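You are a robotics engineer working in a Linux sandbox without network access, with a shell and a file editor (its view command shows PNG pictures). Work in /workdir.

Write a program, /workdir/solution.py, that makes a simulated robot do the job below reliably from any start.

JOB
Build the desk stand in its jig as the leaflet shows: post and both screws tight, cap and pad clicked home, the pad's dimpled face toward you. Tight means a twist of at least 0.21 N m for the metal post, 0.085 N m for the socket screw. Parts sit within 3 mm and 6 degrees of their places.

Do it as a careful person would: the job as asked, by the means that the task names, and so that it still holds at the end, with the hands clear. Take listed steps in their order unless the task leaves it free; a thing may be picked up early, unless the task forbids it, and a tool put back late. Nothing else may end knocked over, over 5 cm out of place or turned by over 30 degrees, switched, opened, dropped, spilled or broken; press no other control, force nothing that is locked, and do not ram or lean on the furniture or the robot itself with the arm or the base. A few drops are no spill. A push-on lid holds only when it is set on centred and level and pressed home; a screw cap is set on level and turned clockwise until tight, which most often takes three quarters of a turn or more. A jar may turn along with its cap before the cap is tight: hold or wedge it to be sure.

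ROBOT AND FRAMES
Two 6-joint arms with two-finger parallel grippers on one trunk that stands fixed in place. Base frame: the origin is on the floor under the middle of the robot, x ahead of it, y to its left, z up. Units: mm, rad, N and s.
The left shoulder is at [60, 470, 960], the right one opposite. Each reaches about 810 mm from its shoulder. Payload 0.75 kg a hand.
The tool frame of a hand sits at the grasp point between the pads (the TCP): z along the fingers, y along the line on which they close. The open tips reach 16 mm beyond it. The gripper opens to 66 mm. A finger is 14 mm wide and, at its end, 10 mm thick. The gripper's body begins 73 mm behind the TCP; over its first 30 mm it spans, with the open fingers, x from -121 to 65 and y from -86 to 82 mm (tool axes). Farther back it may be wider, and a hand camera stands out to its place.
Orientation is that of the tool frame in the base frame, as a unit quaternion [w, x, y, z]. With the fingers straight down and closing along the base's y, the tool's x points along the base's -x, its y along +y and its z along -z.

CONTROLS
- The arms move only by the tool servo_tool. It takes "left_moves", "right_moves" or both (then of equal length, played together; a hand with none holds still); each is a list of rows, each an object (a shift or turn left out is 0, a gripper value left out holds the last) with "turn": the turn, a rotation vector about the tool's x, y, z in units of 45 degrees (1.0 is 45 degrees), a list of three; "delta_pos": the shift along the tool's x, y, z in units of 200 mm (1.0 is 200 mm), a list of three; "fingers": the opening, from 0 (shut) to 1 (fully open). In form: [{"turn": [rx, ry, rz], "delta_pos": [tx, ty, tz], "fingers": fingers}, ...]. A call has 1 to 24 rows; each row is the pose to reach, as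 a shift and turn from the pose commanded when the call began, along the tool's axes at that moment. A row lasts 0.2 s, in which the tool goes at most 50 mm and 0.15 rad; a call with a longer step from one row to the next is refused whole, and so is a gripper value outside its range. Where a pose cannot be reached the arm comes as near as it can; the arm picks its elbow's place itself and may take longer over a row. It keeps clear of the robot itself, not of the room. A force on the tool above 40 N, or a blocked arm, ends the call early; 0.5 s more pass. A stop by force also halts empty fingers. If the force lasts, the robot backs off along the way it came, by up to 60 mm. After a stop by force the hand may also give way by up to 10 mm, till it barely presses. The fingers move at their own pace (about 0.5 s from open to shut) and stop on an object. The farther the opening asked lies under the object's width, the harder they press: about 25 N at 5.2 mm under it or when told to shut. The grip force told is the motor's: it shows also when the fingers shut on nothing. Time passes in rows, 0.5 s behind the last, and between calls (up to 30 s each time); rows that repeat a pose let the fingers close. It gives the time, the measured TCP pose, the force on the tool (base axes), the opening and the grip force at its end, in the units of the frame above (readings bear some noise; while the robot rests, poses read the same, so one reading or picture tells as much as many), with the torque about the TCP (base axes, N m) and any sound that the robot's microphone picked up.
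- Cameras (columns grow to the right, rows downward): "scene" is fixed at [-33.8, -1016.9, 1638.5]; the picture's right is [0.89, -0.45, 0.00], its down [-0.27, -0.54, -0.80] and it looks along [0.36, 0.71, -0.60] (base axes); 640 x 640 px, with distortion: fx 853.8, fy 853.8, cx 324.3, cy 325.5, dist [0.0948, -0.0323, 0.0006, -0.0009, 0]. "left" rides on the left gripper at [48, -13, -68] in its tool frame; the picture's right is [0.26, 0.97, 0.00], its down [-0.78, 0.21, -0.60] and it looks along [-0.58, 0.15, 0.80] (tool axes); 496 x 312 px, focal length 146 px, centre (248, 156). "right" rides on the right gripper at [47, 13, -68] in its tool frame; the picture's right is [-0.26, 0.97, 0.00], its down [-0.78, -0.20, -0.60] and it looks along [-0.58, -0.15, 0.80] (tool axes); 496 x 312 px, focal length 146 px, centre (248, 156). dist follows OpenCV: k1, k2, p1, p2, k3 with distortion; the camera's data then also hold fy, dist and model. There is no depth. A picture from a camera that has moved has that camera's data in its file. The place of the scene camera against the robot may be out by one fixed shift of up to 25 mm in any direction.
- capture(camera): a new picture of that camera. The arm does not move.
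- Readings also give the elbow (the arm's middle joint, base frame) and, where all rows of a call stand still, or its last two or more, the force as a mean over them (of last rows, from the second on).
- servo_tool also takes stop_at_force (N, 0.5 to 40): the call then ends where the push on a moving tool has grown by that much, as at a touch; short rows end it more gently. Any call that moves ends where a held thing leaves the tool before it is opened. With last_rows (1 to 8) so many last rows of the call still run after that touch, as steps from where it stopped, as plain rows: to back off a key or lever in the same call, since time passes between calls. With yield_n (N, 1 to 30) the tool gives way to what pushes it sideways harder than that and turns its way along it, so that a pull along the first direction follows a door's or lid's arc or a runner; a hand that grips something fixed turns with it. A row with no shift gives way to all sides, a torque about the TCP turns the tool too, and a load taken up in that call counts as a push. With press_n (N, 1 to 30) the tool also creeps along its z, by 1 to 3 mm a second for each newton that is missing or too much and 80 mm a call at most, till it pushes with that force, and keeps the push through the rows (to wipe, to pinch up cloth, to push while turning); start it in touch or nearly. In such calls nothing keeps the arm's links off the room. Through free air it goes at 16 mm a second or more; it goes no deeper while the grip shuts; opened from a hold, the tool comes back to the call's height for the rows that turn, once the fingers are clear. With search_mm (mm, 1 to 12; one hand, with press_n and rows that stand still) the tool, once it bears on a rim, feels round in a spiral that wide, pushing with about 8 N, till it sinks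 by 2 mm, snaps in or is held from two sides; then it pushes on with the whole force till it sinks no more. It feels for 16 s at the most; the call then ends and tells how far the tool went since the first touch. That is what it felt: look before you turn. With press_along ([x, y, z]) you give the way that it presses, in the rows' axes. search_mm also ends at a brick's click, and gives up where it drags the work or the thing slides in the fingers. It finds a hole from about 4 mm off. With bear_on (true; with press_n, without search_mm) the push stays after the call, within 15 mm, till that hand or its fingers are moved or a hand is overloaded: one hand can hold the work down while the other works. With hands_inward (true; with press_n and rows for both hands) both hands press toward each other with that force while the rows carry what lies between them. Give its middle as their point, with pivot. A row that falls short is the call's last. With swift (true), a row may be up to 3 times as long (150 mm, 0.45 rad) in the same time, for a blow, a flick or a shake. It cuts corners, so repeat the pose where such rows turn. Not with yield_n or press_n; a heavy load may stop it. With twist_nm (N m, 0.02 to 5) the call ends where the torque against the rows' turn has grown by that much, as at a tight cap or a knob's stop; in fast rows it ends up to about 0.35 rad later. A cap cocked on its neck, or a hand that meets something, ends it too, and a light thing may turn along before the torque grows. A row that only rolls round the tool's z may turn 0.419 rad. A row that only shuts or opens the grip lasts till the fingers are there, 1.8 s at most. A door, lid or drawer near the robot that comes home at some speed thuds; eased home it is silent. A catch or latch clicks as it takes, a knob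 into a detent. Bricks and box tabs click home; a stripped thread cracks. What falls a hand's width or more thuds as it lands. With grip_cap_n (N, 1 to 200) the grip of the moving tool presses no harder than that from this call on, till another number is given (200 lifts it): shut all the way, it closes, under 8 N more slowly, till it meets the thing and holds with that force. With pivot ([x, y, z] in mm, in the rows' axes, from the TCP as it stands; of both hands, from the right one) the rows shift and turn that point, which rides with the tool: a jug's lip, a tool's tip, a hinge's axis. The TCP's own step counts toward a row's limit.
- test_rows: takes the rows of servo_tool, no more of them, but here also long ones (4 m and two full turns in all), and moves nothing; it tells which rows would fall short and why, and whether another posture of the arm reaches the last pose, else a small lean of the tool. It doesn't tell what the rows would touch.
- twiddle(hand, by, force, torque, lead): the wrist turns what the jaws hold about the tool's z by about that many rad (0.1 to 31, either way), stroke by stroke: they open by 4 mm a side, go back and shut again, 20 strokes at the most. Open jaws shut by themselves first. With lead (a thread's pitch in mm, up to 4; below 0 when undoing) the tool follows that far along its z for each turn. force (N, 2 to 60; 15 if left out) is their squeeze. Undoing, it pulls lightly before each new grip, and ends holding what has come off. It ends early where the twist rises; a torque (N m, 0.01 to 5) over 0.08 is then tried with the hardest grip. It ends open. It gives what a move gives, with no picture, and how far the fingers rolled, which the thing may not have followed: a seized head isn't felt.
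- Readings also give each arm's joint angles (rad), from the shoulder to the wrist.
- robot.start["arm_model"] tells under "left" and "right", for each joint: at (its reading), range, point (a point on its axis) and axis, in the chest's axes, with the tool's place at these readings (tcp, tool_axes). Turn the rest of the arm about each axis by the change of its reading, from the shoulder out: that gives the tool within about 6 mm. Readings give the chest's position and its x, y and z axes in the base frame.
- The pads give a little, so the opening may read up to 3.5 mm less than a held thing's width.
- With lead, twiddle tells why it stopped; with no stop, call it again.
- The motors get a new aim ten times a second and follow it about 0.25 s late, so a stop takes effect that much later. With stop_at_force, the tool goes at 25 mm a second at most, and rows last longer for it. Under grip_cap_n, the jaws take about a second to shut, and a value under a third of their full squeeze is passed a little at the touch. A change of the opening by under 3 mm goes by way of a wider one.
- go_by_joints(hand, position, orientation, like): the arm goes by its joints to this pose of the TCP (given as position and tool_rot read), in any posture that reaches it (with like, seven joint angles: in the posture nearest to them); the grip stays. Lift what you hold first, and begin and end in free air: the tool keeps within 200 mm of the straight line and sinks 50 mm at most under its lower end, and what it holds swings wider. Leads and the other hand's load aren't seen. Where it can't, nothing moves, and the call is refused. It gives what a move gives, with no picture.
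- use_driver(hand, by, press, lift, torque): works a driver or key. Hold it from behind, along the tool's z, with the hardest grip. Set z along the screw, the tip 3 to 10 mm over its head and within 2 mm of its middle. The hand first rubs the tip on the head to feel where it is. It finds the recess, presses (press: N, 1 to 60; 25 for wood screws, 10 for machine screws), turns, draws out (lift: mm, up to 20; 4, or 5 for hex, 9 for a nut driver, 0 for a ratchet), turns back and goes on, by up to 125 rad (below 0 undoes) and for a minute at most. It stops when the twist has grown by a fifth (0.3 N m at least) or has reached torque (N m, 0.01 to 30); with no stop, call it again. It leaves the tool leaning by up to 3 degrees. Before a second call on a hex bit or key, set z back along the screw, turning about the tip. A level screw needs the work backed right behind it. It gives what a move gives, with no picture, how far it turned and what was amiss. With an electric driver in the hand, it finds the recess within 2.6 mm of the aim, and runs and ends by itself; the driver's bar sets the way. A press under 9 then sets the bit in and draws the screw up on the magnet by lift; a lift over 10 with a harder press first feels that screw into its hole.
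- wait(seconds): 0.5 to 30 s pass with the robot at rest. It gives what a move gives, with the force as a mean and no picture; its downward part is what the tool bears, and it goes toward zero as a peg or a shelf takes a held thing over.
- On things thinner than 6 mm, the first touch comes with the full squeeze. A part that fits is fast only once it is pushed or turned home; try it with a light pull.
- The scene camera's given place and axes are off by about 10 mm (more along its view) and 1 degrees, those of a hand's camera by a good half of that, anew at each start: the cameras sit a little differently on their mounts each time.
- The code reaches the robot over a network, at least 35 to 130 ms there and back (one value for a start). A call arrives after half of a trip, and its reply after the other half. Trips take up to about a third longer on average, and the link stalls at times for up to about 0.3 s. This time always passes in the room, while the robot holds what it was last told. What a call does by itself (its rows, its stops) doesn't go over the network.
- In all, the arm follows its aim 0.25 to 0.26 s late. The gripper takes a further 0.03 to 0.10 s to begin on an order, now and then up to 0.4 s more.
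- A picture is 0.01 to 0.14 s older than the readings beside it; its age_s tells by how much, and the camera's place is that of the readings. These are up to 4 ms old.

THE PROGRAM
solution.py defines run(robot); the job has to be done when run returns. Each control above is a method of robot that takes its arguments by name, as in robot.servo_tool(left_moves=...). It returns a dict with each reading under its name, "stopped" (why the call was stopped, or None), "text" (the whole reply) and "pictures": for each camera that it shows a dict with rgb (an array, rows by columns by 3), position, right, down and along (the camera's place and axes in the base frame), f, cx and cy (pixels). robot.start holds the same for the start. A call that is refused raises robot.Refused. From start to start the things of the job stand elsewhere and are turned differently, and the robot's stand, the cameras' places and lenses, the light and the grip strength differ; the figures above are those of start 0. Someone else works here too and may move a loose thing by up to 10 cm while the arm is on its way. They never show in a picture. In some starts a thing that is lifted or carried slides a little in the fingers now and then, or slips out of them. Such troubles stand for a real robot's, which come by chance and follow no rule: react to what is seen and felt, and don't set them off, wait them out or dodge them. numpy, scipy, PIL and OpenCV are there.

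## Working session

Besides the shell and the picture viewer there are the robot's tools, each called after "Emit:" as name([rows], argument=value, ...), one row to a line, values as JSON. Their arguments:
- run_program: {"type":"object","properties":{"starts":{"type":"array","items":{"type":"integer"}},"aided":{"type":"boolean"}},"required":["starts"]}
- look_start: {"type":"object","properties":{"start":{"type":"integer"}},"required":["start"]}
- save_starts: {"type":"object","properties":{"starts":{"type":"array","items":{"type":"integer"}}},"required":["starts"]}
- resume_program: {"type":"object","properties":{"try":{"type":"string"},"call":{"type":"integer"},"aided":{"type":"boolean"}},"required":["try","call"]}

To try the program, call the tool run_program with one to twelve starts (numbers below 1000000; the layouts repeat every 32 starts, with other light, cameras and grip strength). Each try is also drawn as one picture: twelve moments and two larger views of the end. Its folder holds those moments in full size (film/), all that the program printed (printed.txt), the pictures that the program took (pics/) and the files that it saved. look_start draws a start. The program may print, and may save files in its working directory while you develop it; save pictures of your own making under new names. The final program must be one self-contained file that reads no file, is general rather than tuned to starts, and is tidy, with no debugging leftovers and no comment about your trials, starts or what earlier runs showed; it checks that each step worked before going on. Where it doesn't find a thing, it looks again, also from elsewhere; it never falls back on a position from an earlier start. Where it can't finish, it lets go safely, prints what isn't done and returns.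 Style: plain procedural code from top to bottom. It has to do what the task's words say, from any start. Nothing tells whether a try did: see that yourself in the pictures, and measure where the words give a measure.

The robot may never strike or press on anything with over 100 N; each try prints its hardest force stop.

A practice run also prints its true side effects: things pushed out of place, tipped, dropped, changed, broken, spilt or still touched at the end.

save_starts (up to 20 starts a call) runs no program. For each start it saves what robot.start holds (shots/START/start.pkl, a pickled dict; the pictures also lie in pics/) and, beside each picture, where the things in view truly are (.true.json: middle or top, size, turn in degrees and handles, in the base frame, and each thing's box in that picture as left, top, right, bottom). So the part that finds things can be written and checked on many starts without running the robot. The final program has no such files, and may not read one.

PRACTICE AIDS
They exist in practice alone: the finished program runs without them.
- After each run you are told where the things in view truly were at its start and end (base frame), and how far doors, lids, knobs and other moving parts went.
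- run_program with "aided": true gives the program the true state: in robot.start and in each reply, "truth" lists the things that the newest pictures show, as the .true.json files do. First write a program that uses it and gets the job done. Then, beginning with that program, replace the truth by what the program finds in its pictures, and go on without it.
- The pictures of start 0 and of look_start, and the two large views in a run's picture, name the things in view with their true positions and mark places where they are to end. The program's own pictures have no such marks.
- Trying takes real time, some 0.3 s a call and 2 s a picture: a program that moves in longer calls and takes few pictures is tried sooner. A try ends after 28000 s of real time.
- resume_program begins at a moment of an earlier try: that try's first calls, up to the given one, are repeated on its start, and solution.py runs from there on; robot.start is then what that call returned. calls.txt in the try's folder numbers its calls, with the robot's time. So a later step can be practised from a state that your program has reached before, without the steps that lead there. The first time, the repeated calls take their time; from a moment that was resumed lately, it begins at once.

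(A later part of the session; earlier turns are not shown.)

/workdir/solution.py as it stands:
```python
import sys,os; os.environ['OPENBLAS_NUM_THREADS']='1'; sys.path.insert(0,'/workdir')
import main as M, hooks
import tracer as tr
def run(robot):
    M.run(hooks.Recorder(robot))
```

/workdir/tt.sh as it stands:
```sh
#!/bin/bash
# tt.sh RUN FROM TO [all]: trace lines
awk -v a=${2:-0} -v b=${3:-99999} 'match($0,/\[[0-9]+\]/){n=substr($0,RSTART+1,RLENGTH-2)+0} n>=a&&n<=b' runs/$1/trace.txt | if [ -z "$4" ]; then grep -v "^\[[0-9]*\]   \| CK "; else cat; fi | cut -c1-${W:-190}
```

```bash
cd /workdir; ./tt.sh 038_start0 700 1400 all | head -150; ls -la --time-style=full-iso runs/038_start*/ck_*.pkl | awk '{print $7,$9}'
```

```text
[701]   settle 5 (0.3 -0.0 -0.1) trim (-1.5 -0.0 0.6) stretch 566
[704] stroke 3.00 gap 30.8 F 25 dz -0.5 z 858.0 [('met', [416, -45, 855], 0, -80)]
[708]   look r post:0.56
[717]   settle 3 (-0.3 0.3 0.3) trim (-0.8 -0.2 1.1) stretch 566
[720] stroke 3.00 gap 30.5 F 25 dz -0.5 z 858.8 [('met', [416, -44, 854], 0, 108)]
[724]   look r post:0.54
[739]   settle 5 (0.4 -0.0 0.1) trim (-1.3 0.3 1.5) stretch 567
[742] stroke 3.00 gap 30.5 F 25 dz -0.8 z 858.2 [('met', [416, -45, 853], 0, -65)]
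[746]   look r post:0.54
[758]   settle 4 (0.2 0.1 0.4) trim (-1.0 -0.2 0.8) stretch 566
[761] stroke 3.00 gap 31.2 F 25 dz -0.8 z 858.0 [('met', [416, -44, 853], 0, 123)]
[765]   look r post:0.53
[780]   settle 5 (-0.3 -0.4 -1.0) trim (-0.1 -0.3 2.8) stretch 566
[783] stroke 3.01 gap 30.6 F 24 dz -0.5 z 856.3 [('met', [416, -45, 853], 0, -50)]
[787]   look r post:0.56
[793]   settle 2 (-0.1 0.1 -0.4) trim (-1.0 -0.2 1.2) stretch 566
[796] stroke 3.01 gap 30.9 F 25 dz -0.4 z 857.0 [('met', [416, -44, 852], 0, 137)]
[800]   look r post:0.55
[815]   settle 5 (0.9 -0.1 0.7) trim (-1.2 -0.1 1.2) stretch 566
[818] stroke 3.01 gap 31.1 F 25 dz -0.5 z 857.9 [('met', [416, -44, 851], 0, -35)]
[822]   look r post:0.55
[825]   settle 1 (-0.3 0.1 0.5) trim (-0.9 -0.1 0.8) stretch 566
[828] stroke 3.00 gap 31.0 F 25 dz -0.6 z 857.1 [('met', [416, -45, 851], 0, 153)]
[832]   look r post:0.54
[835]   settle 1 (-0.1 -0.3 0.2) trim (-0.8 0.2 0.6) stretch 566
[837] servo_tool stopped in row 19 (right hand): the torque grew by the amount asked; t  F [-1.2, -1.4, 0.7] gap 31.3 
[837] stroke 1.37 gap 31.3 F 24 dz -0.3 z 856.3 [('met', [416, -45, 850], 0, 78)]
0.42 0.37 0.37 0.46 [848]   look r post:0.58
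[851]   settle 1 (-0.1 -0.2 -0.1) trim (-0.7 0.3 0.7) stretch 566
[854] stroke 2.95 gap 30.8 F 25 dz -3.1 z 856.2 [('met', [415, -45, 851], 0, 72)]
[858]   look r post:0.54
[861]   settle 1 (0.3 0.2 -0.0) trim (-1.0 0.2 0.7) stretch 566
[864] servo_tool stopped in row 13 (right hand): the held thing left the tool; the comm  F [5.6, 5.1, 2.2] gap 0.1 
[864] stroke 2.87 gap 0.1 F 25 dz -3.7 z 855.8 [('met', [418, -33, 855], 7, 72)]
0.03 0.01 -0.00 0.07 -0.01 0.04 0.03 0.04 [879]   look r post:0.06
[894]   settle 5 (-0.3 0.4 -0.2) trim (-0.6 -0.4 1.3) stretch 565
[897] servo_tool stopped in row 5 (right hand): the torque grew by the amount asked; th  F [6.2, 7.5, 3.9] gap 30.7 
[897] stroke 2.24 gap 30.7 F 25 dz -0.1 z 855.9 [('met', [406, -37, 855], 6, -66)]
0.33 0.34 0.05 0.12 0.10 0.06 -0.03 0.02 [912]   look r foot:0.01 dome:0.09 post:0.03
[921]   settle 3 (0.2 0.3 0.3) trim (-0.6 -0.8 0.4) stretch 565
[926]   look r foot:0.04 dome:0.07 post:0.06
[941]   settle 5 (0.3 0.7 -0.0) trim (-2.0 0.3 0.7) stretch 565
[946]   look r foot:0.06 dome:0.06 post:0.05
[949]   settle 1 (0.0 -0.2 0.1) trim (-2.0 0.5 0.6) stretch 565
[954]   look r foot:0.03 dome:0.07 post:0.04
[957]   settle 1 (0.1 -0.0 0.4) trim (-2.1 0.6 0.2) stretch 565
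[962]   look r foot:0.09 dome:0.05 post:0.04
[977]   settle 5 (-0.2 0.4 1.2) trim (-1.5 0.6 0.7) stretch 565
[982]   look r foot:0.08 dome:0.06 post:0.04
[997]   settle 5 (0.2 -0.2 0.1) trim (-1.8 0.9 2.1) stretch 565
[1002]   look r foot:0.00 dome:0.06 post:0.05
[1005]   settle 1 (-0.3 0.2 0.2) trim (-1.6 0.7 1.9) stretch 565
[1010]   look r dome:0.05 post:0.04
[1025]   settle 5 (0.7 -0.2 1.0) trim (-1.9 0.3 0.4) stretch 565
[1030]   look r foot:0.05 dome:0.06 post:0.06
[1033]   settle 1 (-0.0 0.4 0.6) trim (-1.8 -0.1 -0.1) stretch 565
[1038]   look r foot:0.05 dome:0.07 post:0.04
[1053]   settle 5 (-0.4 0.4 0.6) trim (-1.5 0.7 2.0) stretch 565
[1058]   look r foot:0.00 dome:0.07 post:0.04
[1073]   settle 5 (-0.2 0.1 -0.1) trim (-1.5 0.3 0.5) stretch 565
[1078]   look r foot:0.09 dome:0.08 post:0.04
[1081]   settle 1 (0.3 -0.0 -0.1) trim (-1.8 0.4 0.6) stretch 565
[1086]   look r foot:0.04 dome:0.08 post:0.07
[1095]   settle 3 (-0.2 -0.1 -0.1) trim (-1.3 0.2 1.0) stretch 565
[1100]   look r foot:0.06 dome:0.07 post:0.06
[1109]   settle 3 (-0.5 0.1 0.2) trim (-0.6 0.2 1.7) stretch 565
[1114]   look r foot:0.06 dome:0.07 post:0.05
[1120]   settle 2 (-0.3 0.3 -0.0) trim (-1.7 0.2 1.1) stretch 565
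[1125]   look r foot:0.05 dome:0.07 post:0.08
[1131]   settle 2 (0.2 -0.3 0.4) trim (-1.2 -0.1 1.3) stretch 565
[1136] !! Trouble: the post did not come tight
[1138]   look r foot:0.15 dome:0.07 post:0.06
[1140]   look r foot:0.12 dome:0.07 post:0.04
[1142]   look r foot:0.12 dome:0.06 post:0.06
[1148]   settle 2 (0.2 -0.2 0.5) trim (-1.2 0.7 1.5) stretch 565
[1153]   look r foot:0.07 dome:0.06 post:0.07
[1168]   settle 5 (-0.0 -0.1 1.3) trim (-1.5 0.4 0.1) stretch 565
[1173]   look r foot:0.10 dome:0.07 post:0.07
[1176]   settle 1 (0.1 -0.1 -0.4) trim (-1.6 0.5 0.5) stretch 565
[1181]   look r foot:0.14 dome:0.08 post:0.08
[1187]   settle 2 (-0.2 -0.1 -0.1) trim (-1.4 0.0 0.3) stretch 565
[1192]   look r foot:0.09 dome:0.08 post:0.07
[1207]   settle 5 (-0.6 0.4 -1.0) trim (-1.0 0.4 1.6) stretch 565
[1212]   look r foot:0.10 dome:0.08 post:0.08
[1221]   settle 3 (-0.3 -0.1 -0.1) trim (-1.1 -0.0 1.1) stretch 565
[1226]   look r foot:0.07 dome:0.08 post:0.08
[1241]   settle 5 (0.5 -0.2 0.7) trim (-0.7 0.4 1.0) stretch 565
[1246]   look r foot:0.07 dome:0.08 post:0.07
[1261]   settle 5 (0.3 -0.1 0.6) trim (-1.0 0.1 0.9) stretch 565
[1266]   look r foot:0.10 dome:0.07 post:0.07
[1281]   settle 5 (-0.2 0.3 -0.2) trim (-1.2 -0.2 0.7) stretch 565
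[1286]   look r foot:0.12 dome:0.08 post:0.09
[1301]   settle 5 (-0.0 0.2 0.5) trim (-1.4 -0.2 0.6) stretch 565
[1306]   look r foot:0.14 dome:0.08 post:0.08
[1309]   settle 1 (-0.1 -0.2 0.2) trim (-1.3 -0.0 0.5) stretch 565
[1314]   look r foot:0.05 dome:0.06 post:0.09
[1326]   settle 4 (0.2 -0.2 0.3) trim (-0.4 0.3 1.9) stretch 565
[1331]   look r foot:0.07 dome:0.08 post:0.09
[1337]   settle 2 (-0.0 0.3 -0.3) trim (-0.7 -0.0 0.6) stretch 565
[1342]   look r foot:0.06 dome:0.08 post:0.10
[1357]   settle 5 (0.2 0.4 -0.1) trim (-0.9 -0.1 1.3) stretch 565
[1362]   look r foot:0.22 dome:0.09 post:0.08
[1377]   settle 5 (0.6 -0.2 -0.2) trim (-1.1 0.1 1.3) stretch 565
[1382]   look r foot:0.09 dome:0.09 post:0.09
[1397]   settle 5 (0.2 -0.3 0.8) trim (-0.9 0.4 1.8) stretch 565
17:51:20.343939980 runs/038_start0/ck_clear_jig.pkl
18:04:19.113463333 runs/038_start0/ck_dome.pkl
18:00:21.183210840 runs/038_start0/ck_dome_hover.pkl
17:51:20.342540556 runs/038_start0/ck_find_all.pkl
17:53:49.731942658 runs/038_start0/ck_foot.pkl
17:52:01.410296918 runs/038_start0/ck_foot_hover.pkl
18:05:07.022030990 runs/038_start0/ck_post_hover.pkl
17:56:37.404339425 runs/038_start0/ck_weight1.pkl
17:54:36.378483150 runs/038_start0/ck_weight1_hover.pkl
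17:59:38.290761284 runs/038_start0/ck_weight2.pkl
17:57:11.191854778 runs/038_start0/ck_weight2_hover.pkl
17:51:17.181099020 runs/038_start1/ck_clear_jig.pkl
17:51:17.179858117 runs/038_start1/ck_find_all.pkl
18:14:58.323984524 runs/038_start1/ck_foot.pkl
18:12:37.836413282 runs/038_start1/ck_foot_hover.pkl
18:20:44.872326791 runs/038_start1/ck_weight1.pkl
18:15:41.015908304 runs/038_start1/ck_weight1_hover.pkl
18:21:25.615635938 runs/038_start1/ck_weight2_hover.pkl
17:52:14.866000421 runs/038_start2/ck_clear_jig.pkl
18:13:12.312571230 runs/038_start2/ck_dome_hover.pkl
17:51:19.763893366 runs/038_start2/ck_find_all.pkl
17:54:33.833198829 runs/038_start2/ck_foot.pkl
17:52:50.680237042 runs/038_start2/ck_foot_hover.pkl
17:56:24.372434185 runs/038_start2/ck_weight1.pkl
17:55:08.094528956 runs/038_start2/ck_weight1_hover.pkl
17:58:18.541688284 runs/038_start2/ck_weight2.pkl
17:56:56.896093149 runs/038_start2/ck_weight2_hover.pkl
17:51:19.863172945 runs/038_start3/ck_clear_jig.pkl
18:09:59.077929055 runs/038_start3/ck_dome.pkl
17:59:27.402912258 runs/038_start3/ck_dome_hover.pkl
17:51:19.857498329 runs/038_start3/ck_find_all.pkl
17:53:14.131125547 runs/038_start3/ck_foot.pkl
17:51:57.811944327 runs/038_start3/ck_foot_hover.pkl
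18:10:41.993612466 runs/038_start3/ck_post_hover.pkl
17:55:48.786148270 runs/038_start3/ck_weight1.pkl
17:53:54.269981635 runs/038_start3/ck_weight1_hover.pkl
17:58:16.192813392 runs/038_start3/ck_weight2.pkl
17:56:27.710283555 runs/038_start3/ck_weight2_hover.pkl
```

```bash
cd /workdir; ls -la --time-style=full-iso runs/037_start0/ck_*.pkl runs/034_start0/ck_*.pkl | awk '{print $7,$9}' | sort; grep " CK " runs/037_start0/trace.txt; for s in 0 1 2 3; do echo; grep " CK " runs/038_start$s/trace.txt | tr '\n' ' '; ls -la --time-style=full-iso runs/038_start$s/trace.txt runs/038_start$s/calls.txt| awk '{print $7,$9}'; tail -1 runs/038_start$s/calls.txt; done; nproc; free -g; head -20 runs/038_start0/calls.txt
```

```text
15:07:18.040051404 runs/034_start0/ck_screw1_free.pkl
15:23:23.717061240 runs/034_start0/ck_screw1.pkl
17:11:44.937669133 runs/037_start0/ck_holder_hover.pkl
17:14:07.237263599 runs/037_start0/ck_holder.pkl
17:14:42.271821413 runs/037_start0/ck_cup2_hover.pkl
17:15:53.636803042 runs/037_start0/ck_cup2.pkl
17:17:24.802937436 runs/037_start0/ck_screw2_hover.pkl
17:41:30.082405181 runs/037_start0/ck_screw2.pkl
17:41:57.902919176 runs/037_start0/ck_pad_hover.pkl
17:44:04.970066472 runs/037_start0/ck_pad.pkl
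[1198] CK holder_hover
[1284] CK holder_hover
[1382] CK holder
[1403] CK cup2_hover
[1451] CK cup2
[1520] CK screw2_hover
[1812] CK screw2
[1832] CK pad_hover
[1881] CK pad

[62] CK find_all [62] CK clear_jig [87] CK foot_hover [171] CK foot [200] CK weight1_hover [303] CK weight1 [327] CK weight2_hover [442] CK weight2 [470] CK dome_hover [593] CK dome [620] CK post_hover 00:00:00.000000000 runs/038_start0/calls.txt
19:11:31.285282253 runs/038_start0/trace.txt
2385 3278.2 s servo_tool

[62] CK find_all [62] CK clear_jig [88] CK foot_hover [629] CK foot_hover [1121] CK foot_hover [1218] CK foot [1239] CK weight1_hover [1432] CK weight1 [1453] CK weight2_hover 00:00:00.000000000 runs/038_start1/calls.txt
18:40:16.917366429 runs/038_start1/trace.txt
2064 2133.7 s servo_tool

[61] CK find_all [97] CK clear_jig [119] CK foot_hover [204] CK foot [226] CK weight1_hover [289] CK weight1 [310] CK weight2_hover [372] CK weight2 [399] CK dome_hover [760] CK dome_hover 00:00:00.000000000 runs/038_start2/calls.txt
18:31:13.085390852 runs/038_start2/trace.txt
1231 1453.6 s servo_tool

[61] CK find_all [61] CK clear_jig [81] CK foot_hover [137] CK foot [159] CK weight1_hover [238] CK weight1 [268] CK weight2_hover [342] CK weight2 [383] CK dome_hover [654] CK dome [676] CK post_hover 00:00:00.000000000 runs/038_start3/calls.txt
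19:19:38.485260373 runs/038_start3/trace.txt
2387 3448.3 s servo_tool
2
               total        used        free      shared  buff/cache   available
Mem:               3           0           3           0           0           3
Swap:              0           0           0
1 1.6 s go_by_joints
2 2.8 s wait
3 6.6 s servo_tool
4 7.4 s go_by_joints
5 8.6 s wait
6 11.4 s servo_tool
7 11.5 s capture
8 14.6 s servo_tool
9 14.7 s capture
10 17.9 s servo_tool
11 18.0 s capture
12 20.8 s servo_tool
13 20.9 s capture
14 24.0 s servo_tool
15 24.1 s capture
16 26.7 s servo_tool
17 26.9 s capture
18 29.8 s servo_tool
19 29.9 s capture
20 32.3 s servo_tool
```

```bash
cd /workdir; ./tt.sh 038_start1 0 700 | head -70
```

```text
[57] approach screw1 0.61 est[265  41 750] err(-0.8 0.7 -0.0) tilt 0
[62] approach screw2 0.49 est[ 519 -230  750] err(-5.3 -4.2 0.0) tilt 0
[62] PLAN foot left cost 1.5 tilt 6 w 15.6 
[67] approach foot 0.72 est[343 171 750] err(-1.2 -0.1 -0.0) tilt 0 yaw -69/-68
[84] pick foot   gap 14.8 est[344 170 773] err(-0.8 0.1 -0.5) tilt 0 yaw -68/-68
[88] bring foot  (0.6 -0.4 15.5) gap 14.8 est[363   4 773] err(-2.2 -1.0 1.5) tilt 1 yaw -91/-86
[127] (0.6 -0.4 15.5) lined (-0.5 -0.3 7.1)
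s3:0.8 [130]   look l foot:0.53 in(5.1 0.1 35.5) lean(0.3 -0.1) (-0.6 0.0 5.8)
[160] (-0.6 0.0 5.8) lined (-0.3 0.4 6.1)
s2:0.2 s2:0.4 [165]   look l foot:0.53 in(5.0 0.1 35.7) lean(0.4 -0.2) (-0.7 0.6 5.5)
[213] (-0.7 0.6 5.5) lined (0.8 -0.3 9.2)
s5:3.4 s2:0.0 [218]   look l foot:0.51 in(5.1 0.0 35.7) lean(0.5 -0.5) (0.6 0.4 5.7)
[242] (0.6 0.4 5.7) lined (-1.0 0.4 7.3)
s3:1.3 s2:0.2 [247]   look l foot:0.51 in(5.2 0.0 35.8) lean(0.6 -0.2) (-1.3 0.4 5.7)
[280] (-1.3 0.4 5.7) lined (0.4 -1.1 7.2)
s3:0.4 [283]   look l foot:0.54 in(5.2 0.0 35.8) lean(0.1 -0.2) (0.3 -0.9 6.7)
[325] (0.3 -0.9 6.7) lined (0.5 0.6 7.4)
s3:1.7 s2:0.2 [330]   look l foot:0.52 in(5.3 -0.0 35.7) lean(0.6 -0.2) (0.2 1.1 5.6)
[363] (0.2 1.1 5.6) lined (-1.4 -0.4 7.7)
s4:1.8 s2:0.1 [368]   look l foot:0.53 in(5.4 0.0 35.8) lean(0.5 -0.3) (-1.6 0.0 5.6)
[413] (-1.6 0.0 5.6) lined (0.3 -0.6 6.8)
s3:1.3 s2:0.3 [418]   look l foot:0.53 in(5.6 -0.0 35.8) lean(0.5 -0.3) (-0.1 -0.3 5.2)
[439] (-0.1 -0.3 5.2) lined (-0.2 1.2 6.9)
s3:1.4 s2:0.0 [444]   look l foot:0.48 in(5.7 -0.1 35.6) lean(0.4 -0.1) (-0.4 1.6 5.4)
[486] (-0.4 1.6 5.4) lined (-0.0 -1.6 7.1)
s3:1.4 s2:0.2 [491]   look l foot:0.55 in(5.8 0.0 35.7) lean(0.4 0.1) (-0.1 -1.7 5.3)
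[527] (-0.1 -1.7 5.3) lined (0.8 0.1 7.6)
s4:1.8 s2:0.2 [532]   look l foot:0.51 in(6.0 -0.0 35.6) lean(0.6 -0.3) (0.6 0.7 5.4)
[559] (0.6 0.7 5.4) lined (-1.6 0.3 7.1)
s3:1.5 s2:0.2 [564]   look l foot:0.52 in(6.0 0.0 35.6) lean(0.5 0.0) (-1.7 0.7 5.3)
[588] (-1.7 0.7 5.3) lined (0.9 -1.2 6.9)
s3:1.3 s2:0.2 [593]   look l foot:0.52 in(6.1 -0.0 35.5) lean(0.8 0.0) (0.5 -1.0 5.4)
[620] (0.5 -1.0 5.4) lined (0.3 1.5 6.5)
s2:0.9 s2:0.1 [625]   look l foot:0.53 in(6.2 0.0 35.5) lean(0.6 -0.3) (0.0 1.7 5.4)
[625] enter foot False (0.0 1.7 5.4) gap 14.7 est[362   6 763] err(-1.8 -1.1 -0.7) tilt 1 yaw -90/-75
[629] bring foot  (-1.4 -0.1 12.4) gap 14.7 est[361   5 770] err(-2.3 -1.9 0.3) tilt 1 yaw -90/-75
[677] (-1.4 -0.1 12.4) lined (-0.2 -0.2 9.2)
s5:1.2 [680]   look l foot:0.32 in(7.1 0.4 35.3) lean(0.5 -1.0) (-0.3 0.5 8.3)
```

```bash
cd /workdir; ls runs/038_start1/ | head -30; cat dbg.py; cat show.py; W=170 ./tt.sh 038_start1 1100 2100 | grep -v lined | head -60
```

```text
calls.txt
ck_clear_jig.pkl
ck_find_all.pkl
ck_foot.pkl
ck_foot_hover.pkl
ck_weight1.pkl
ck_weight1_hover.pkl
ck_weight2_hover.pkl
film
film.png
log.pkl
o_0088_bring_foot.jpg
o_0629_bring_foot.jpg
o_1121_bring_foot.jpg
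o_1218_let_go_foot.jpg
o_1239_bring_weight1.jpg
o_1432_let_go_weight1.jpg
o_1453_bring_weight2.jpg
pics
printed.txt
solution.py
trace.txt
import numpy as np, cv2, pickle, copy, time
import main as M
from main import *
from dev import sheet, truth, load
np.set_printoptions(suppress=True,precision=2,linewidth=170)
OFF={'foot plate':('foot',(0,6,-26)),'base dome':('dome',(0,0,-16.5)),'grip sleeve':('sleeve',(0,0,-40)),'metal post':('post',(0,0,-55.5)),'arm collar':('collar',(-20.5,0,-15.25)),'swivel arm':('arm',(-44.5,0,-16)),'pad holder':('holder',(-17,0,-16)),'post cap':('cap',(0,0,-7.5)),'sample charging pad':('pad',(0,0,-61.5)),'steel weight':('weight',(0,0,-3)),'nylon washer':('nylon',(0,0,-1)),'brass cup washer':('cup',(0,0,-2.75)),'socket screw':('screw',(0,0,-9))}
def true_poses(T):
    out=[]
    for t in T:
        if t['name'] in OFF:
            k,o=OFF[t['name']]; P=at(*t['centre'],t['yaw']*DEG)@at(*o); P[2,3]=t['foot_top_z'][0]; out.append((k,P,t['tilt']))
    return out
def overlay(view,names=None,S=3,crop=None,extra=()):
    im=cv2.resize((255*(view['rgb']/255)**.7).astype(np.uint8),None,fx=S,fy=S,interpolation=cv2.INTER_CUBIC)
    cam=locate_camera(view['hand'])[0]
    for n,T in [(n,pose_of(n)) for n in (names or list(things)) if n in things]+list(extra):
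        P=visible_edges(view,cam,n,T)[0]
        for u in (project(view,apply(invert(cam)@T,P))+.5)*S-.5: cv2.circle(im,(int(u[0]*8),int(u[1]*8)),7,(255,0,0),-1,cv2.LINE_AA,3)
    c,_=cv2.findContours((~view['free']).astype(np.uint8),cv2.RETR_LIST,cv2.CHAIN_APPROX_NONE)
    for k in c: cv2.polylines(im,[k*S+S//2],True,(0,80,255),1)
    return im if crop is None else im[crop[1]*S:crop[3]*S,crop[0]*S:crop[2]*S]
class Fake:
    def __init__(s,start): s.start=start
import sys,glob
from dev import sheet
f=sorted(glob.glob(sys.argv[1]+'/o_*.jpg'),key=lambda s:int(s.split('/o_')[1].split('_')[0])); a=int(sys.argv[2]) if len(sys.argv)>2 else 0; b=int(sys.argv[3]) if len(sys.argv)>3 else 99
f=f[a:b]; sheet(f,4 if len(f)>6 else min(3,len(f)),'v/a.png',scale=.55 if len(f)>6 else .7,labels=[x.split('o_')[-1][:-4] for x in f])
s3:1.1 s2:0.2 [1117]   look l foot:0.54 in(18.3 -0.3 40.7) lean(0.7 -0.2) (0.6 1.2 5.0)
[1117] enter foot False (0.6 1.2 5.0) gap 14.7 est[362   6 763] err(-2.5 -1.1 -1.1) tilt 0 yaw -91/-67
[1121] bring foot  (-1.1 1.1 12.6) gap 14.7 est[360   6 771] err(-3.1 -1.3 -1.5) tilt 0 yaw -90/-66
s4:3.3 s2:1.5 s2:1.1 [1140]   look l foot:0.54 in(18.4 -0.2 40.6) lean(1.4 -0.0) (-0.6 0.4 2.3)
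s3:2.7 s2:0.2 s2:0.4 [1171]   look l foot:0.53 in(17.9 -0.2 40.9) lean(0.0 0.0) (-0.4 -0.0 3.2)
s2:2.4 s2:1.2 s2:0.3 [1208]   look l foot:0.49 in(17.8 -0.0 41.0) lean(0.7 -0.2) (0.1 0.5 2.1)
[1208] enter foot True (0.1 0.5 2.1) gap 14.7 est[361   6 760] err(-3.0 -0.9 -1.0) tilt 0 yaw -91/-65
s2:0.9 s2:0.7 s2:-0.0 [1215]   look l foot:0.52 in(18.5 0.0 40.5) lean(2.2 -1.7) (0.1 0.3 0.4)
[1215] lower foot True (0.1 0.3 0.4) gap 14.7 est[361   5 758] err(-4.0 -0.1 0.3) tilt 2 yaw -91/-66
[1218] let_go foot True  est[362   5 758] err(-3.9 -0.2 -0.0) tilt 2 yaw -91/-66
[1218] PLAN weight1 left cost 2.9 tilt 6 w 56 
[1222] approach weight1 0.48 est[465 274 766] err(-0.4 -1.2 0.0) tilt 0
[1233] pick weight1   gap 54.5 est[465 275 790] err(-1.1 -0.6 -1.5) tilt 1
[1239] bring weight1  (-1.4 -0.6 36.6) gap 54.2 est[361   4 799] err(-3.0 -1.0 -0.0) tilt 2
s3:1.7 s2:1.1 [1286]   look l weight1:0.51 in(4.9 0.1 19.4) lean(1.3 -0.3) (-0.5 0.7 30.2)
s3:1.6 s2:0.9 [1309]   look l weight1:0.48 in(4.9 0.1 19.6) lean(1.3 -0.2) (-0.4 0.1 30.6)
s4:4.2 s2:0.4 s2:0.3 [1346]   look l weight1:0.48 in(4.9 0.1 19.6) lean(1.5 -0.2) (0.0 0.4 29.3)
s3:2.4 s2:1.6 s2:0.2 [1365]   look l weight1:0.48 in(4.8 0.1 19.5) lean(1.2 0.3) (-0.8 1.2 28.7)
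s4:4.9 s2:0.5 s2:2.7 [1407] enter weight1 True (0.3 -0.4 25.9) gap 54.6 est[363   5 789] err(-2.5 -1.3 -0.1) tilt 1
[1409] glide (0.5 -0.2 18.3)
[1411] glide (0.5 -0.4 11.0)
s2:2.2 s2:0.6 s2:1.0 s2:2.3 s2:1.7 s2:3.0 s2:1.8 s2:0.1 s2:-0.0 [1429] lower weight1 True (0.7 -0.6 -1.6) gap 54.6 est[362   4 761] err(-2.6 -1.8 -0.5) tilt 0
[1432] let_go weight1 True  est[362   5 762] err(-3.5 -0.9 0.5) tilt 0
[1432] PLAN weight2 left cost 3.0 tilt 6 w 56 
[1436] approach weight2 0.49 est[464 179 766] err(-1.5 -1.3 0.2) tilt 0
[1447] pick weight2   gap 55.1 est[463 180 790] err(-1.3 -1.4 -0.1) tilt 1
[1453] bring weight2  (-0.3 0.8 31.2) gap 55.1 est[362   6 800] err(-3.0 -1.0 -0.0) tilt 1
s5:4.6 s2:0.2 s2:0.3 [1493]   look l weight2:0.49 in(3.3 -0.0 18.3) lean(1.8 -0.1) (-0.8 0.8 23.3)
s4:2.8 s2:1.3 s2:0.3 [1536]   look l weight2:0.50 in(3.3 -0.0 18.4) lean(1.6 0.2) (-0.4 1.0 23.2)
s3:2.8 s2:1.0 s2:0.2 [1591]   look l weight2:0.52 in(3.3 -0.0 18.4) lean(1.6 0.3) (-0.1 0.6 22.7)
s3:2.7 s2:-0.0 [1626]   look l weight2:0.52 in(3.2 -0.0 18.5) lean(1.2 0.4) (-2.2 1.9 24.4)
s3:3.7 s2:0.5 s2:0.5 [1657]   look l weight2:0.53 in(3.2 -0.0 18.5) lean(1.1 0.5) (-0.4 0.4 22.5)
s3:2.6 s2:0.1 [1698]   look l weight2:0.51 in(3.2 0.0 18.5) lean(1.3 0.6) (-0.8 2.4 24.4)
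s3:2.7 s2:0.3 s2:0.6 [1735]   look l weight2:0.50 in(3.2 0.0 18.5) lean(1.1 1.2) (-1.1 0.8 23.2)
s5:5.9 s2:0.2 s2:0.4 [1766]   look l weight2:0.54 in(3.2 0.0 18.5) lean(1.5 0.7) (0.0 0.5 22.6)
s3:2.6 s2:-0.0 [1813]   look l weight2:0.48 in(2.8 0.1 18.1) lean(-0.2 2.2) (-0.8 1.7 24.7)
[1821] go_by_joints stopped (left hand): the held thing left the tool; the commanded pose   F [-3.2, 6.8, -1.4] gap 0.0 (-0.4 -2.2 27.7)
[1822] order wait RuntimeError('the weight2 slipped out') None
[1822] !! Trouble: the weight2 slipped out
[1837] approach weight2 0.14 est[274  47 750] err(-91.0 42.3 -18.0) tilt 0
[1843] approach weight2 0.10 est[450 -53 750] err(84.0 -57.7 -12.0) tilt 0
[1848] approach weight2 0.09 est[448 -75 750] err(82.0 -79.7 -12.0) tilt 0
[1855] approach weight2 0.06 est[498 127 750] err(132.0 122.3 -12.0) tilt 0
[1907] approach weight2 0.19 est[557 321 750] err(190.6 315.8 -12.0) tilt 0
[1913] approach weight2 0.14 est[ 482 -522  750] err(116.0 -527.0 -12.0) tilt 0
[1918] approach weight2 0.13 est[ 380 -522  750] err(14.0 -527.0 -12.0) tilt 0
[1918] !! Trouble: the weight2 is not to be seen
[1932] approach weight2 0.11 est[450 -74 750] err(84.0 -79.0 -12.0) tilt 0
[1937] approach weight2 0.10 est[450 -56 750] err(84.0 -61.0 -12.0) tilt 0
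[1998] approach weight2 0.30 est[555 321 750] err(189.2 316.3 -12.0) tilt 0
[2006] approach weight2 0.00 est[ 484 -522  750] err(118.0 -527.0 -12.0) tilt 0
[2015] approach weight2 0.00 est[ 380 -522  750] err(14.0 -527.0 -12.0) tilt 0
[2015] !! Trouble: the weight2 is not to be seen
[2063] servo_tool stopped in row 24 (right hand): the force on the tool passed its limit  F [-1.4, -3.4, -1.1] gap 65.6 
[2063] !! Trouble: the right arm was stopped
[2063] !! Not done: weight2, dome, post, sleeve, collar, cap, nylon1, arm, cup1, nylon2, screw1, holder, cup2, screw2, pad
[2064] servo_tool stopped in row 3 (left hand): the force on the tool passed its limit a  F [-0.4, -0.8, 2.3] gap 65.7 
```

View /workdir/runs/038_start1/o_0088_bring_foot.jpg

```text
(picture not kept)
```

```bash
cd /workdir; grep -l search_mm runs/*/solution.py src_ctx*/* *.py 2>/dev/null | head; W=150 ./tt.sh 038_start2 390 1000 | cut -c1-150 | grep -v lined| head -50; echo; W=150 ./tt.sh 038_start3 370 660 | grep -v lined | head -30
```

```text
runs/010_start0/solution.py
[393] pick dome   gap 37.4 est[321 370 775] err(-5.8 4.2 0.5) tilt 0
[399] bring dome  (1.1 -0.4 18.7) gap 37.4 est[363  58 780] err(-2.7 4.3 3.6) tilt 3
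s5:1.5 [435]   look l dome:0.58 in(8.8 -0.0 39.6) lean(4.1 -7.0) (-1.0 2.5 11.7)
s3:0.3 [454]   look l dome:0.48 in(11.6 -0.3 38.7) lean(3.0 -4.0) (-1.1 1.4 11.2)
s4:0.8 [505]   look l dome:0.44 in(15.1 -0.0 36.2) lean(2.8 -5.0) (-0.8 1.7 12.0)
s5:0.7 [532]   look l dome:0.40 in(18.4 0.1 33.6) lean(3.0 -5.2) (-1.4 2.6 12.7)
s6:0.7 [583]   look l dome:0.32 in(21.2 0.0 31.2) lean(3.2 -5.0) (-0.5 1.2 13.9)
s5:2.3 [634]   look l dome:0.31 in(21.6 -0.1 31.0) lean(1.1 -0.5) (0.3 -0.3 10.2)
s3:0.5 [682]   look l foot:0.17 dome:0.31 in(21.5 -0.3 31.9) lean(-0.9 2.5) (-0.2 -1.9 9.5)
s3:3.3 s2:1.3 s2:0.1 [725]   look l dome:0.44 in(20.3 -0.3 33.2) lean(-2.1 5.2) (1.8 0.1 4.8)
[725] enter dome True (1.8 0.1 4.8) gap 36.5 est[364  57 766] err(-3.7 4.4 5.6) tilt 5
s2:-0.1 s2:0.2 [730]   look l foot:0.22 dome:0.42 in(20.0 -0.2 33.4) lean(-3.0 6.4) (1.8 -0.1 4.6)
[733] (1.8 -0.1 4.6) wiggle 1.5: -0.0 (0.5 -0.2 4.7)
s2:0.2 s2:-0.1 [738]   look l dome:0.43 in(19.6 -0.3 33.5) lean(-2.7 6.8) (1.6 -0.8 4.3)
[741] (1.6 -0.8 4.3) wiggle 3.0: -0.2 (0.3 -0.5 4.6)
s2:0.0 s2:-0.1 [746]   look l dome:0.43 in(19.4 -0.3 33.4) lean(-2.5 6.8) (2.4 -1.2 4.2)
[749] (2.4 -1.2 4.2) wiggle 4.5: -0.3 (0.6 -1.8 4.5)
s2:0.1 s2:0.0 [754]   look l dome:0.44 in(19.5 -0.3 33.3) lean(-2.0 6.7) (1.3 -1.4 4.7)
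[754] lower dome False (1.3 -1.4 4.7) gap 36.5 est[363  56 766] err(-4.5 4.4 4.6) tilt 4
[760] bring dome  (2.5 0.8 14.6) gap 36.5 est[362  59 776] err(-4.5 5.1 13.7) tilt 12
s3:0.4 [802]   look l dome:0.45 in(18.7 -0.1 33.7) lean(-0.2 0.6) (2.4 -1.0 10.1)
s3:-0.2 [853]   look l dome:0.43 in(20.7 0.1 32.7) lean(0.9 -1.8) (0.6 1.1 10.6)
s3:0.2 [872]   look l dome:0.38 in(22.5 0.2 31.8) lean(1.4 -2.0) (0.5 0.9 10.9)
s4:0.5 [911]   look l dome:0.47 in(24.7 0.2 27.9) lean(4.2 -5.4) (-0.4 1.8 13.0)
s5:0.2 [932]   look l dome:0.40 in(28.3 0.7 23.8) lean(3.6 -5.0) (-0.8 1.6 13.8)
[934] go_by_joints stopped (left hand): the held thing left the tool; the commanded pose   F [1.8, -1.6, -2.0] gap 0.0 (-0.8 1.6 13.8)
[935] order wait RuntimeError('the dome slipped out') None
[935] !! Trouble: the dome slipped out
[950] approach dome 0.12 est[434  83 750] err(70.0 27.6 -12.0) tilt 0
[956] approach dome 0.07 est[256  -9 750] err(-108.0 -64.4 -12.0) tilt 0
[962] approach dome 0.07 est[256  11 750] err(-108.0 -44.4 -12.0) tilt 0
[968] approach dome 0.10 est[260 -47 750] err(-104.0 -102.4 -12.0) tilt 0

[377] pick dome   gap 38.1 est[331 155 775] err(-1.8 1.1 -0.5) tilt 0
[383] bring dome  (-0.1 -0.8 15.3) gap 38.1 est[363 -95 777] err(-1.3 -0.5 0.7) tilt 1
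s10:1.0 [434]   look l dome:0.40 in(18.3 0.1 39.6) lean(0.8 -1.2) (-1.5 -4.5 18.0)
s11:1.1 [485]   look l dome:0.40 in(21.0 0.1 37.2) lean(1.2 -1.8) (-1.5 -4.6 18.2)
s11:1.2 [536]   look l dome:0.39 in(21.5 0.0 36.3) lean(0.6 -0.0) (-0.1 -5.8 18.5)
s12:1.3 [587]   look l dome:0.39 in(22.9 -0.1 34.8) lean(0.5 -1.0) (-1.7 -3.7 19.7)
s3:3.2 s2:1.2 s2:1.2 [641] enter dome True (1.8 0.6 5.5) gap 37.0 est[364 -94 767] err(0.3 0.0 -0.5) tilt 0
s2:2.0 s2:1.1 s2:1.8 s2:0.7 s2:0.1 [651] lower dome True (2.1 0.5 -0.2) gap 37.0 est[365 -94 761] err(-0.4 -0.1 -1.2) tilt 0
[654] let_go dome True  est[363 -94 761] err(-1.9 -0.2 -0.8) tilt 0
[654] PLAN post left cost 1.9 tilt 24 w 32 
[658] approach post 0.51 est[559 264 750] err(-2.4 1.5 -0.0) tilt 0
```

```bash
cd /workdir; ./tt.sh 038_start1 84 330 all | grep settle | head -20; ./tt.sh 038_start2 399 600 all | grep settle | head -20; W=150 ./tt.sh 038_start3 670 1100 | head -40
```

```text
[94]   settle 2 (-0.2 0.1 -0.3) trim (-0.5 0.3 0.7) stretch 534
[110]   settle 5 (0.1 0.3 -0.5) trim (-0.1 0.1 1.5) stretch 533
[126]   settle 5 (0.2 -0.1 -0.2) trim (-1.0 0.1 1.2) stretch 533
[139]   settle 3 (0.2 0.1 0.4) trim (-0.7 0.2 1.1) stretch 532
[155]   settle 5 (-0.0 -0.3 -0.2) trim (-0.3 0.1 1.5) stretch 532
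[159]   settle 1 (0.1 0.1 -0.6) trim (-0.4 0.1 2.0) stretch 532
[180]   settle 5 (-0.1 -0.5 1.0) trim (-0.2 0.1 1.4) stretch 532
[196]   settle 5 (-0.3 -0.8 0.7) trim (-0.1 0.1 1.6) stretch 532
[212]   settle 5 (0.1 0.6 0.2) trim (-0.5 -0.1 1.3) stretch 533
[227]   settle 3 (0.2 -0.2 -0.1) trim (0.0 -0.1 2.4) stretch 531
[237]   settle 3 (-0.3 0.1 -0.4) trim (-0.3 0.1 1.6) stretch 531
[241]   settle 1 (-0.1 -0.1 0.3) trim (-0.2 0.2 1.3) stretch 531
[250]   settle 1 (-0.1 0.1 -0.4) trim (-0.1 0.1 1.7) stretch 531
[263]   settle 4 (0.2 -0.2 0.1) trim (-0.5 0.1 1.4) stretch 531
[279]   settle 5 (0.4 -0.1 -0.0) trim (-0.4 -0.1 1.6) stretch 532
[295]   settle 4 (0.1 -0.1 0.0) trim (-0.1 0.2 1.4) stretch 531
[311]   settle 5 (-0.3 0.4 -0.9) trim (0.2 0.0 1.7) stretch 531
[324]   settle 4 (0.2 -0.0 0.6) trim (-0.2 -0.3 1.5) stretch 531
[414]   settle 5 (0.6 -0.4 3.5) trim (-0.7 1.4 -2.4) stretch 526
[424]   settle 3 (-0.1 0.1 -0.5) trim (0.2 1.2 0.8) stretch 523
[431]   settle 2 (0.1 0.2 -0.3) trim (0.0 0.8 1.3) stretch 521
[450]   settle 5 (-0.1 0.2 -0.5) trim (-0.8 1.3 0.3) stretch 494
[469]   settle 5 (-0.7 0.3 -0.5) trim (0.9 2.6 -2.3) stretch 478
[485]   settle 5 (-0.6 0.1 -0.2) trim (4.0 1.4 -1.6) stretch 475
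[501]   settle 5 (-0.5 -0.4 0.4) trim (6.6 1.2 -2.8) stretch 474
[514]   settle 3 (0.1 0.1 0.6) trim (6.4 -0.0 1.5) stretch 459
[521]   settle 2 (-0.1 -0.2 -0.7) trim (6.4 0.8 -1.7) stretch 457
[528]   settle 2 (-0.2 0.1 0.5) trim (6.7 0.4 -2.5) stretch 456
[547]   settle 5 (-1.0 -0.7 0.4) trim (6.9 -0.1 1.4) stretch 443
[563]   settle 5 (1.9 -0.2 1.6) trim (6.6 1.8 -3.1) stretch 441
[579]   settle 5 (0.0 0.6 0.4) trim (1.4 -0.9 -4.4) stretch 441
[598]   settle 5 (-0.4 -0.0 -0.7) trim (6.1 0.3 1.9) stretch 427
[672] pick post   gap 31.0 est[557 264 773] err(-2.7 1.9 -0.5) tilt 0
[676] bring post  (-1.6 -0.8 16.8) gap 31.0 est[361 -94 816] err(-0.8 -0.8 -1.1) tilt 1
[715] (-1.6 -0.8 16.8) lined (-0.7 -1.9 14.2)
s5:4.2 s2:0.3 [720]   look l post:0.52 in(32.6 0.4 75.5) lean(0.2 0.7) (-1.4 -1.0 9.9)
[768] (-1.4 -1.0 9.9) lined (-0.6 -2.0 12.5)
s3:1.7 s2:1.5 [773]   look l post:0.52 in(32.5 0.3 75.5) lean(0.2 0.7) (-1.1 -0.9 9.5)
[809] (-1.1 -0.9 9.5) lined (0.3 -1.6 12.6)
s4:4.1 s2:0.6 s2:0.2 [816]   look l post:0.52 in(32.6 0.2 75.5) lean(0.1 1.0) (0.1 -0.8 8.1)
[849] (0.1 -0.8 8.1) lined (-0.6 -1.1 13.7)
s5:4.5 s2:0.9 s2:0.6 [856]   look l post:0.51 in(32.5 0.2 75.5) lean(0.3 1.0) (-0.0 -0.7 8.3)
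[904] (-0.0 -0.7 8.3) lined (0.0 -2.8 12.6)
s4:4.5 s2:3.7 [908] enter post True (0.8 0.5 4.4) gap 30.9 est[364 -92 803] err(-0.7 1.7 -1.6) tilt 0
s2:0.4 s2:0.5 s2:2.7 s2:0.7 s2:0.9 [918] lower post True (0.7 0.8 -0.8) gap 30.9 est[364 -92 798] err(-0.7 1.8 -1.8) tilt 0
[921] let_go post True  est[364 -93 799] err(-1.3 0.6 -0.7) tilt 0
[934] stroke 3.01 gap 30.5 F 33 dz -0.8 z 860.0 [('met', [365, -94, 855], 0, 152)]
[947] stroke 3.02 gap 30.6 F 33 dz -1.0 z 858.9 [('met', [365, -94, 854], 0, -22)]
[957] stroke 3.02 gap 30.9 F 33 dz -0.7 z 858.6 [('met', [365, -94, 854], 0, 164)]
[976] stroke 3.02 gap 30.7 F 33 dz -0.8 z 858.7 [('met', [365, -94, 853], 0, -8)]
[989] stroke 3.03 gap 30.6 F 33 dz -0.7 z 858.2 [('met', [365, -94, 852], 0, 178)]
[999] stroke 3.02 gap 30.9 F 33 dz -0.8 z 858.3 [('met', [365, -94, 852], 0, 4)]
[1009] stroke 3.01 gap 31.0 F 33 dz -0.8 z 857.2 [('met', [365, -94, 851], 0, -168)]
[1025] stroke 3.01 gap 30.5 F 33 dz -0.8 z 857.5 [('met', [365, -94, 851], 0, 18)]
[1038] servo_tool stopped in row 3 (right hand): the torque grew by the amount asked; th  F [-3.0, -2.8, -3.3] gap 30.7 
[1038] stroke 2.02 gap 30.7 F 33 dz -0.6 z 857.2 [('met', [365, -95, 851], 0, -57)]
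0.39 0.49 0.35 [1048]   look r post:0.55
[1054] servo_tool stopped in row 11 (right hand): the held thing left the tool; the comm  F [-1.2, -2.7, -1.5] gap 0.0 
[1054] stroke 2.68 gap 0.0 F 32 dz -1.0 z 856.6 [('met', [362, -83, 855], 7, -57)]
0.07 -0.04 -0.02 0.04 0.08 0.08 0.07 0.12 [1069]   look r foot:0.00 dome:0.07 post:0.07
[1075] servo_tool stopped in row 5 (right hand): the torque grew by the amount asked; th  F [-2.4, -2.3, -2.4] gap 30.8 
[1075] stroke 2.15 gap 30.8 F 33 dz -0.7 z 857.0 [('met', [365, -95, 850], 0, -58)]
0.33 0.50 0.37 [1085]   look r post:0.53
[1090] servo_tool stopped in row 5 (right hand): the torque grew by the amount asked; th  F [-1.4, -0.8, -0.5] gap 30.7 
[1090] stroke 0.15 gap 30.7 F 33 dz 0.2 z 856.4 [('met', [364, -95, 850], 0, -58)]
0.43 0.50 0.45 [1100]   look r post:0.51
```

```bash
cd /workdir; grep -n -B6 -A6 search_mm runs/010_start0/solution.py | head -60; tail -30 runs/010_start0/printed.txt | cut -c1-260; sed -n '62p;171p;620p;837p' runs/038_start0/calls.txt; grep -c capture runs/038_start0/calls.txt; sed -n 171,215p runs/038_start0/calls.txt | awk '{printf "%s:%.1f ", $4, $2-p; p=$2}'
```

```text
25-            things['weight1'],things['weight2']=things['weight1'],things['weight2']
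26-        name={'weight2':'weight1','weight1':'weight2'}.get(name,name)
27-        way=plan(name,seat_of(name),SEATS[name][2]+10); h=way['hand']
28-        say(name,h,'cost %.1f'%way['cost'],'tilt',round(np.arccos(-way['grip'][2,2])/DEG))
29-        pick(name,way); tr.shot(name); say('gap',gap_of(h),state['reply'][h+'_gripper_force'],pose_of(name)[:3,3].round(1),tr.told(kind_of(name)))
30-        bring(name,way); tr.shot(name); say(pose_of(name)[:3,3].round(1),tr.told(kind_of(name))); tr.save(name+'_hover')
31:        press(h,5,search_mm=4); look(h,name); tr.shot(name)
32-        let_go(name,way); tr.shot(name); say('end',pose_of(name)[:3,3].round(1),tr.told(kind_of(name))); tr.save(name)
[22] settle True 4 [0.5 0.3 0.1]
[23] look r foot:0.68
[27] settle True 3 [ 0.6 -0.7  0.4]
[28] look r foot:0.57
[28] settle True 0 [ 0.   0.4 -0.2]
[30] look r foot:0.59 inhand [ 7.8 -0.1 32.6] ax [-11.5   0.1]
[32] look r foot:0.57 inhand [ 7.9 -0.  32.4] ax [-11.4  -0. ]
[32] gap 14.8 25.3 [356.2  75.8 756.4] [([355.9, 78.0, 756.0], 1, 1)]
[34] look r foot:0.67 inhand [ 7.9 -0.  32.4] ax [-11.6   0.1] off [ 5.7  1.3 51.8]
[36] look r foot:0.66 inhand [ 7.9 -0.1 32.3] ax [-11.7   0.2] off [ 0.7  1.1 14.7]
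[38] look r foot:0.64 inhand [ 8.  -0.1 32.3] ax [-11.7   0.2] off [-0.3  0.9  9.8]
[39] settle True 1 [-0.  -0.2 -0.5]
[40] look r foot:0.64 inhand [ 8.  -0.1 32.3] ax [-11.7   0.3] off [-0.2 -0.4  7.9]
[40] settle True 0 [-0.1 -0.2 -0.1]
[40] [414.5 -45.7 765.8] [([414.0, -45.0, 766.0], -90, 0)]
[40] CK foot_hover
[41] servo_tool {'press_n': 5, 'search_mm': 4} | right joints allow a turn about the tool's z of: [1.745, -4.363] the right tool went since the first touch: [0.1, -1.5, -0.2] | F [7.4, 10.7, 8.3] gap 14.8 [ 1.2 -1.1  0.1]
[42] look r foot:0.54 inhand [ 8.  -0.1 32.3] ax [-11.7   0.4] off [ 0.9 -1.  -0.2]
[45] look r foot:0.20
[45] end [414.7 -45.3 758. ] [([411.0, -56.4, 750.0], -94, 20)]
[45] CK foot
Traceback (most recent call last):
  File "solution.py", line 27, in run
    way=plan(name,seat_of(name),SEATS[name][2]+10); h=way['hand']
                                                      ~~~^^^^^^^^
TypeError: 'NoneType' object is not subscriptable
62 132.7 s capture
171 243.2 s capture
620 719.8 s capture
837 1052.8 s servo_tool
221
capture:243.2 servo_tool:5.9 servo_tool:5.5 servo_tool:1.6 capture:0.1 servo_tool:1.9 capture:0.1 servo_tool:1.9 capture:0.1 go_by_joints:0.9 go_by_joints:0.9 wait:1.2 go_by_joints:0.8 go_by_joints:0.9 wait:1.2 go_by_joints:0.8 go_by_joints:0.9 wait:1.2 go_by_joints:0.8 go_by_joints:0.9 wait:1.2 servo_tool:1.3 servo_tool:2.2 capture:0.1 servo_tool:4.1 capture:0.1 servo_tool:2.0 capture:0.1 servo_tool:2.1 capture:0.1 go_by_joints:1.1 go_by_joints:0.8 wait:1.2 go_by_joints:0.9 go_by_joints:0.8 wait:1.2 go_by_joints:0.9 go_by_joints:0.9 wait:1.1 go_by_joints:0.9 go_by_joints:0.9 wait:1.1 go_by_joints:0.9 go_by_joints:0.9 wait:1.2 
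```

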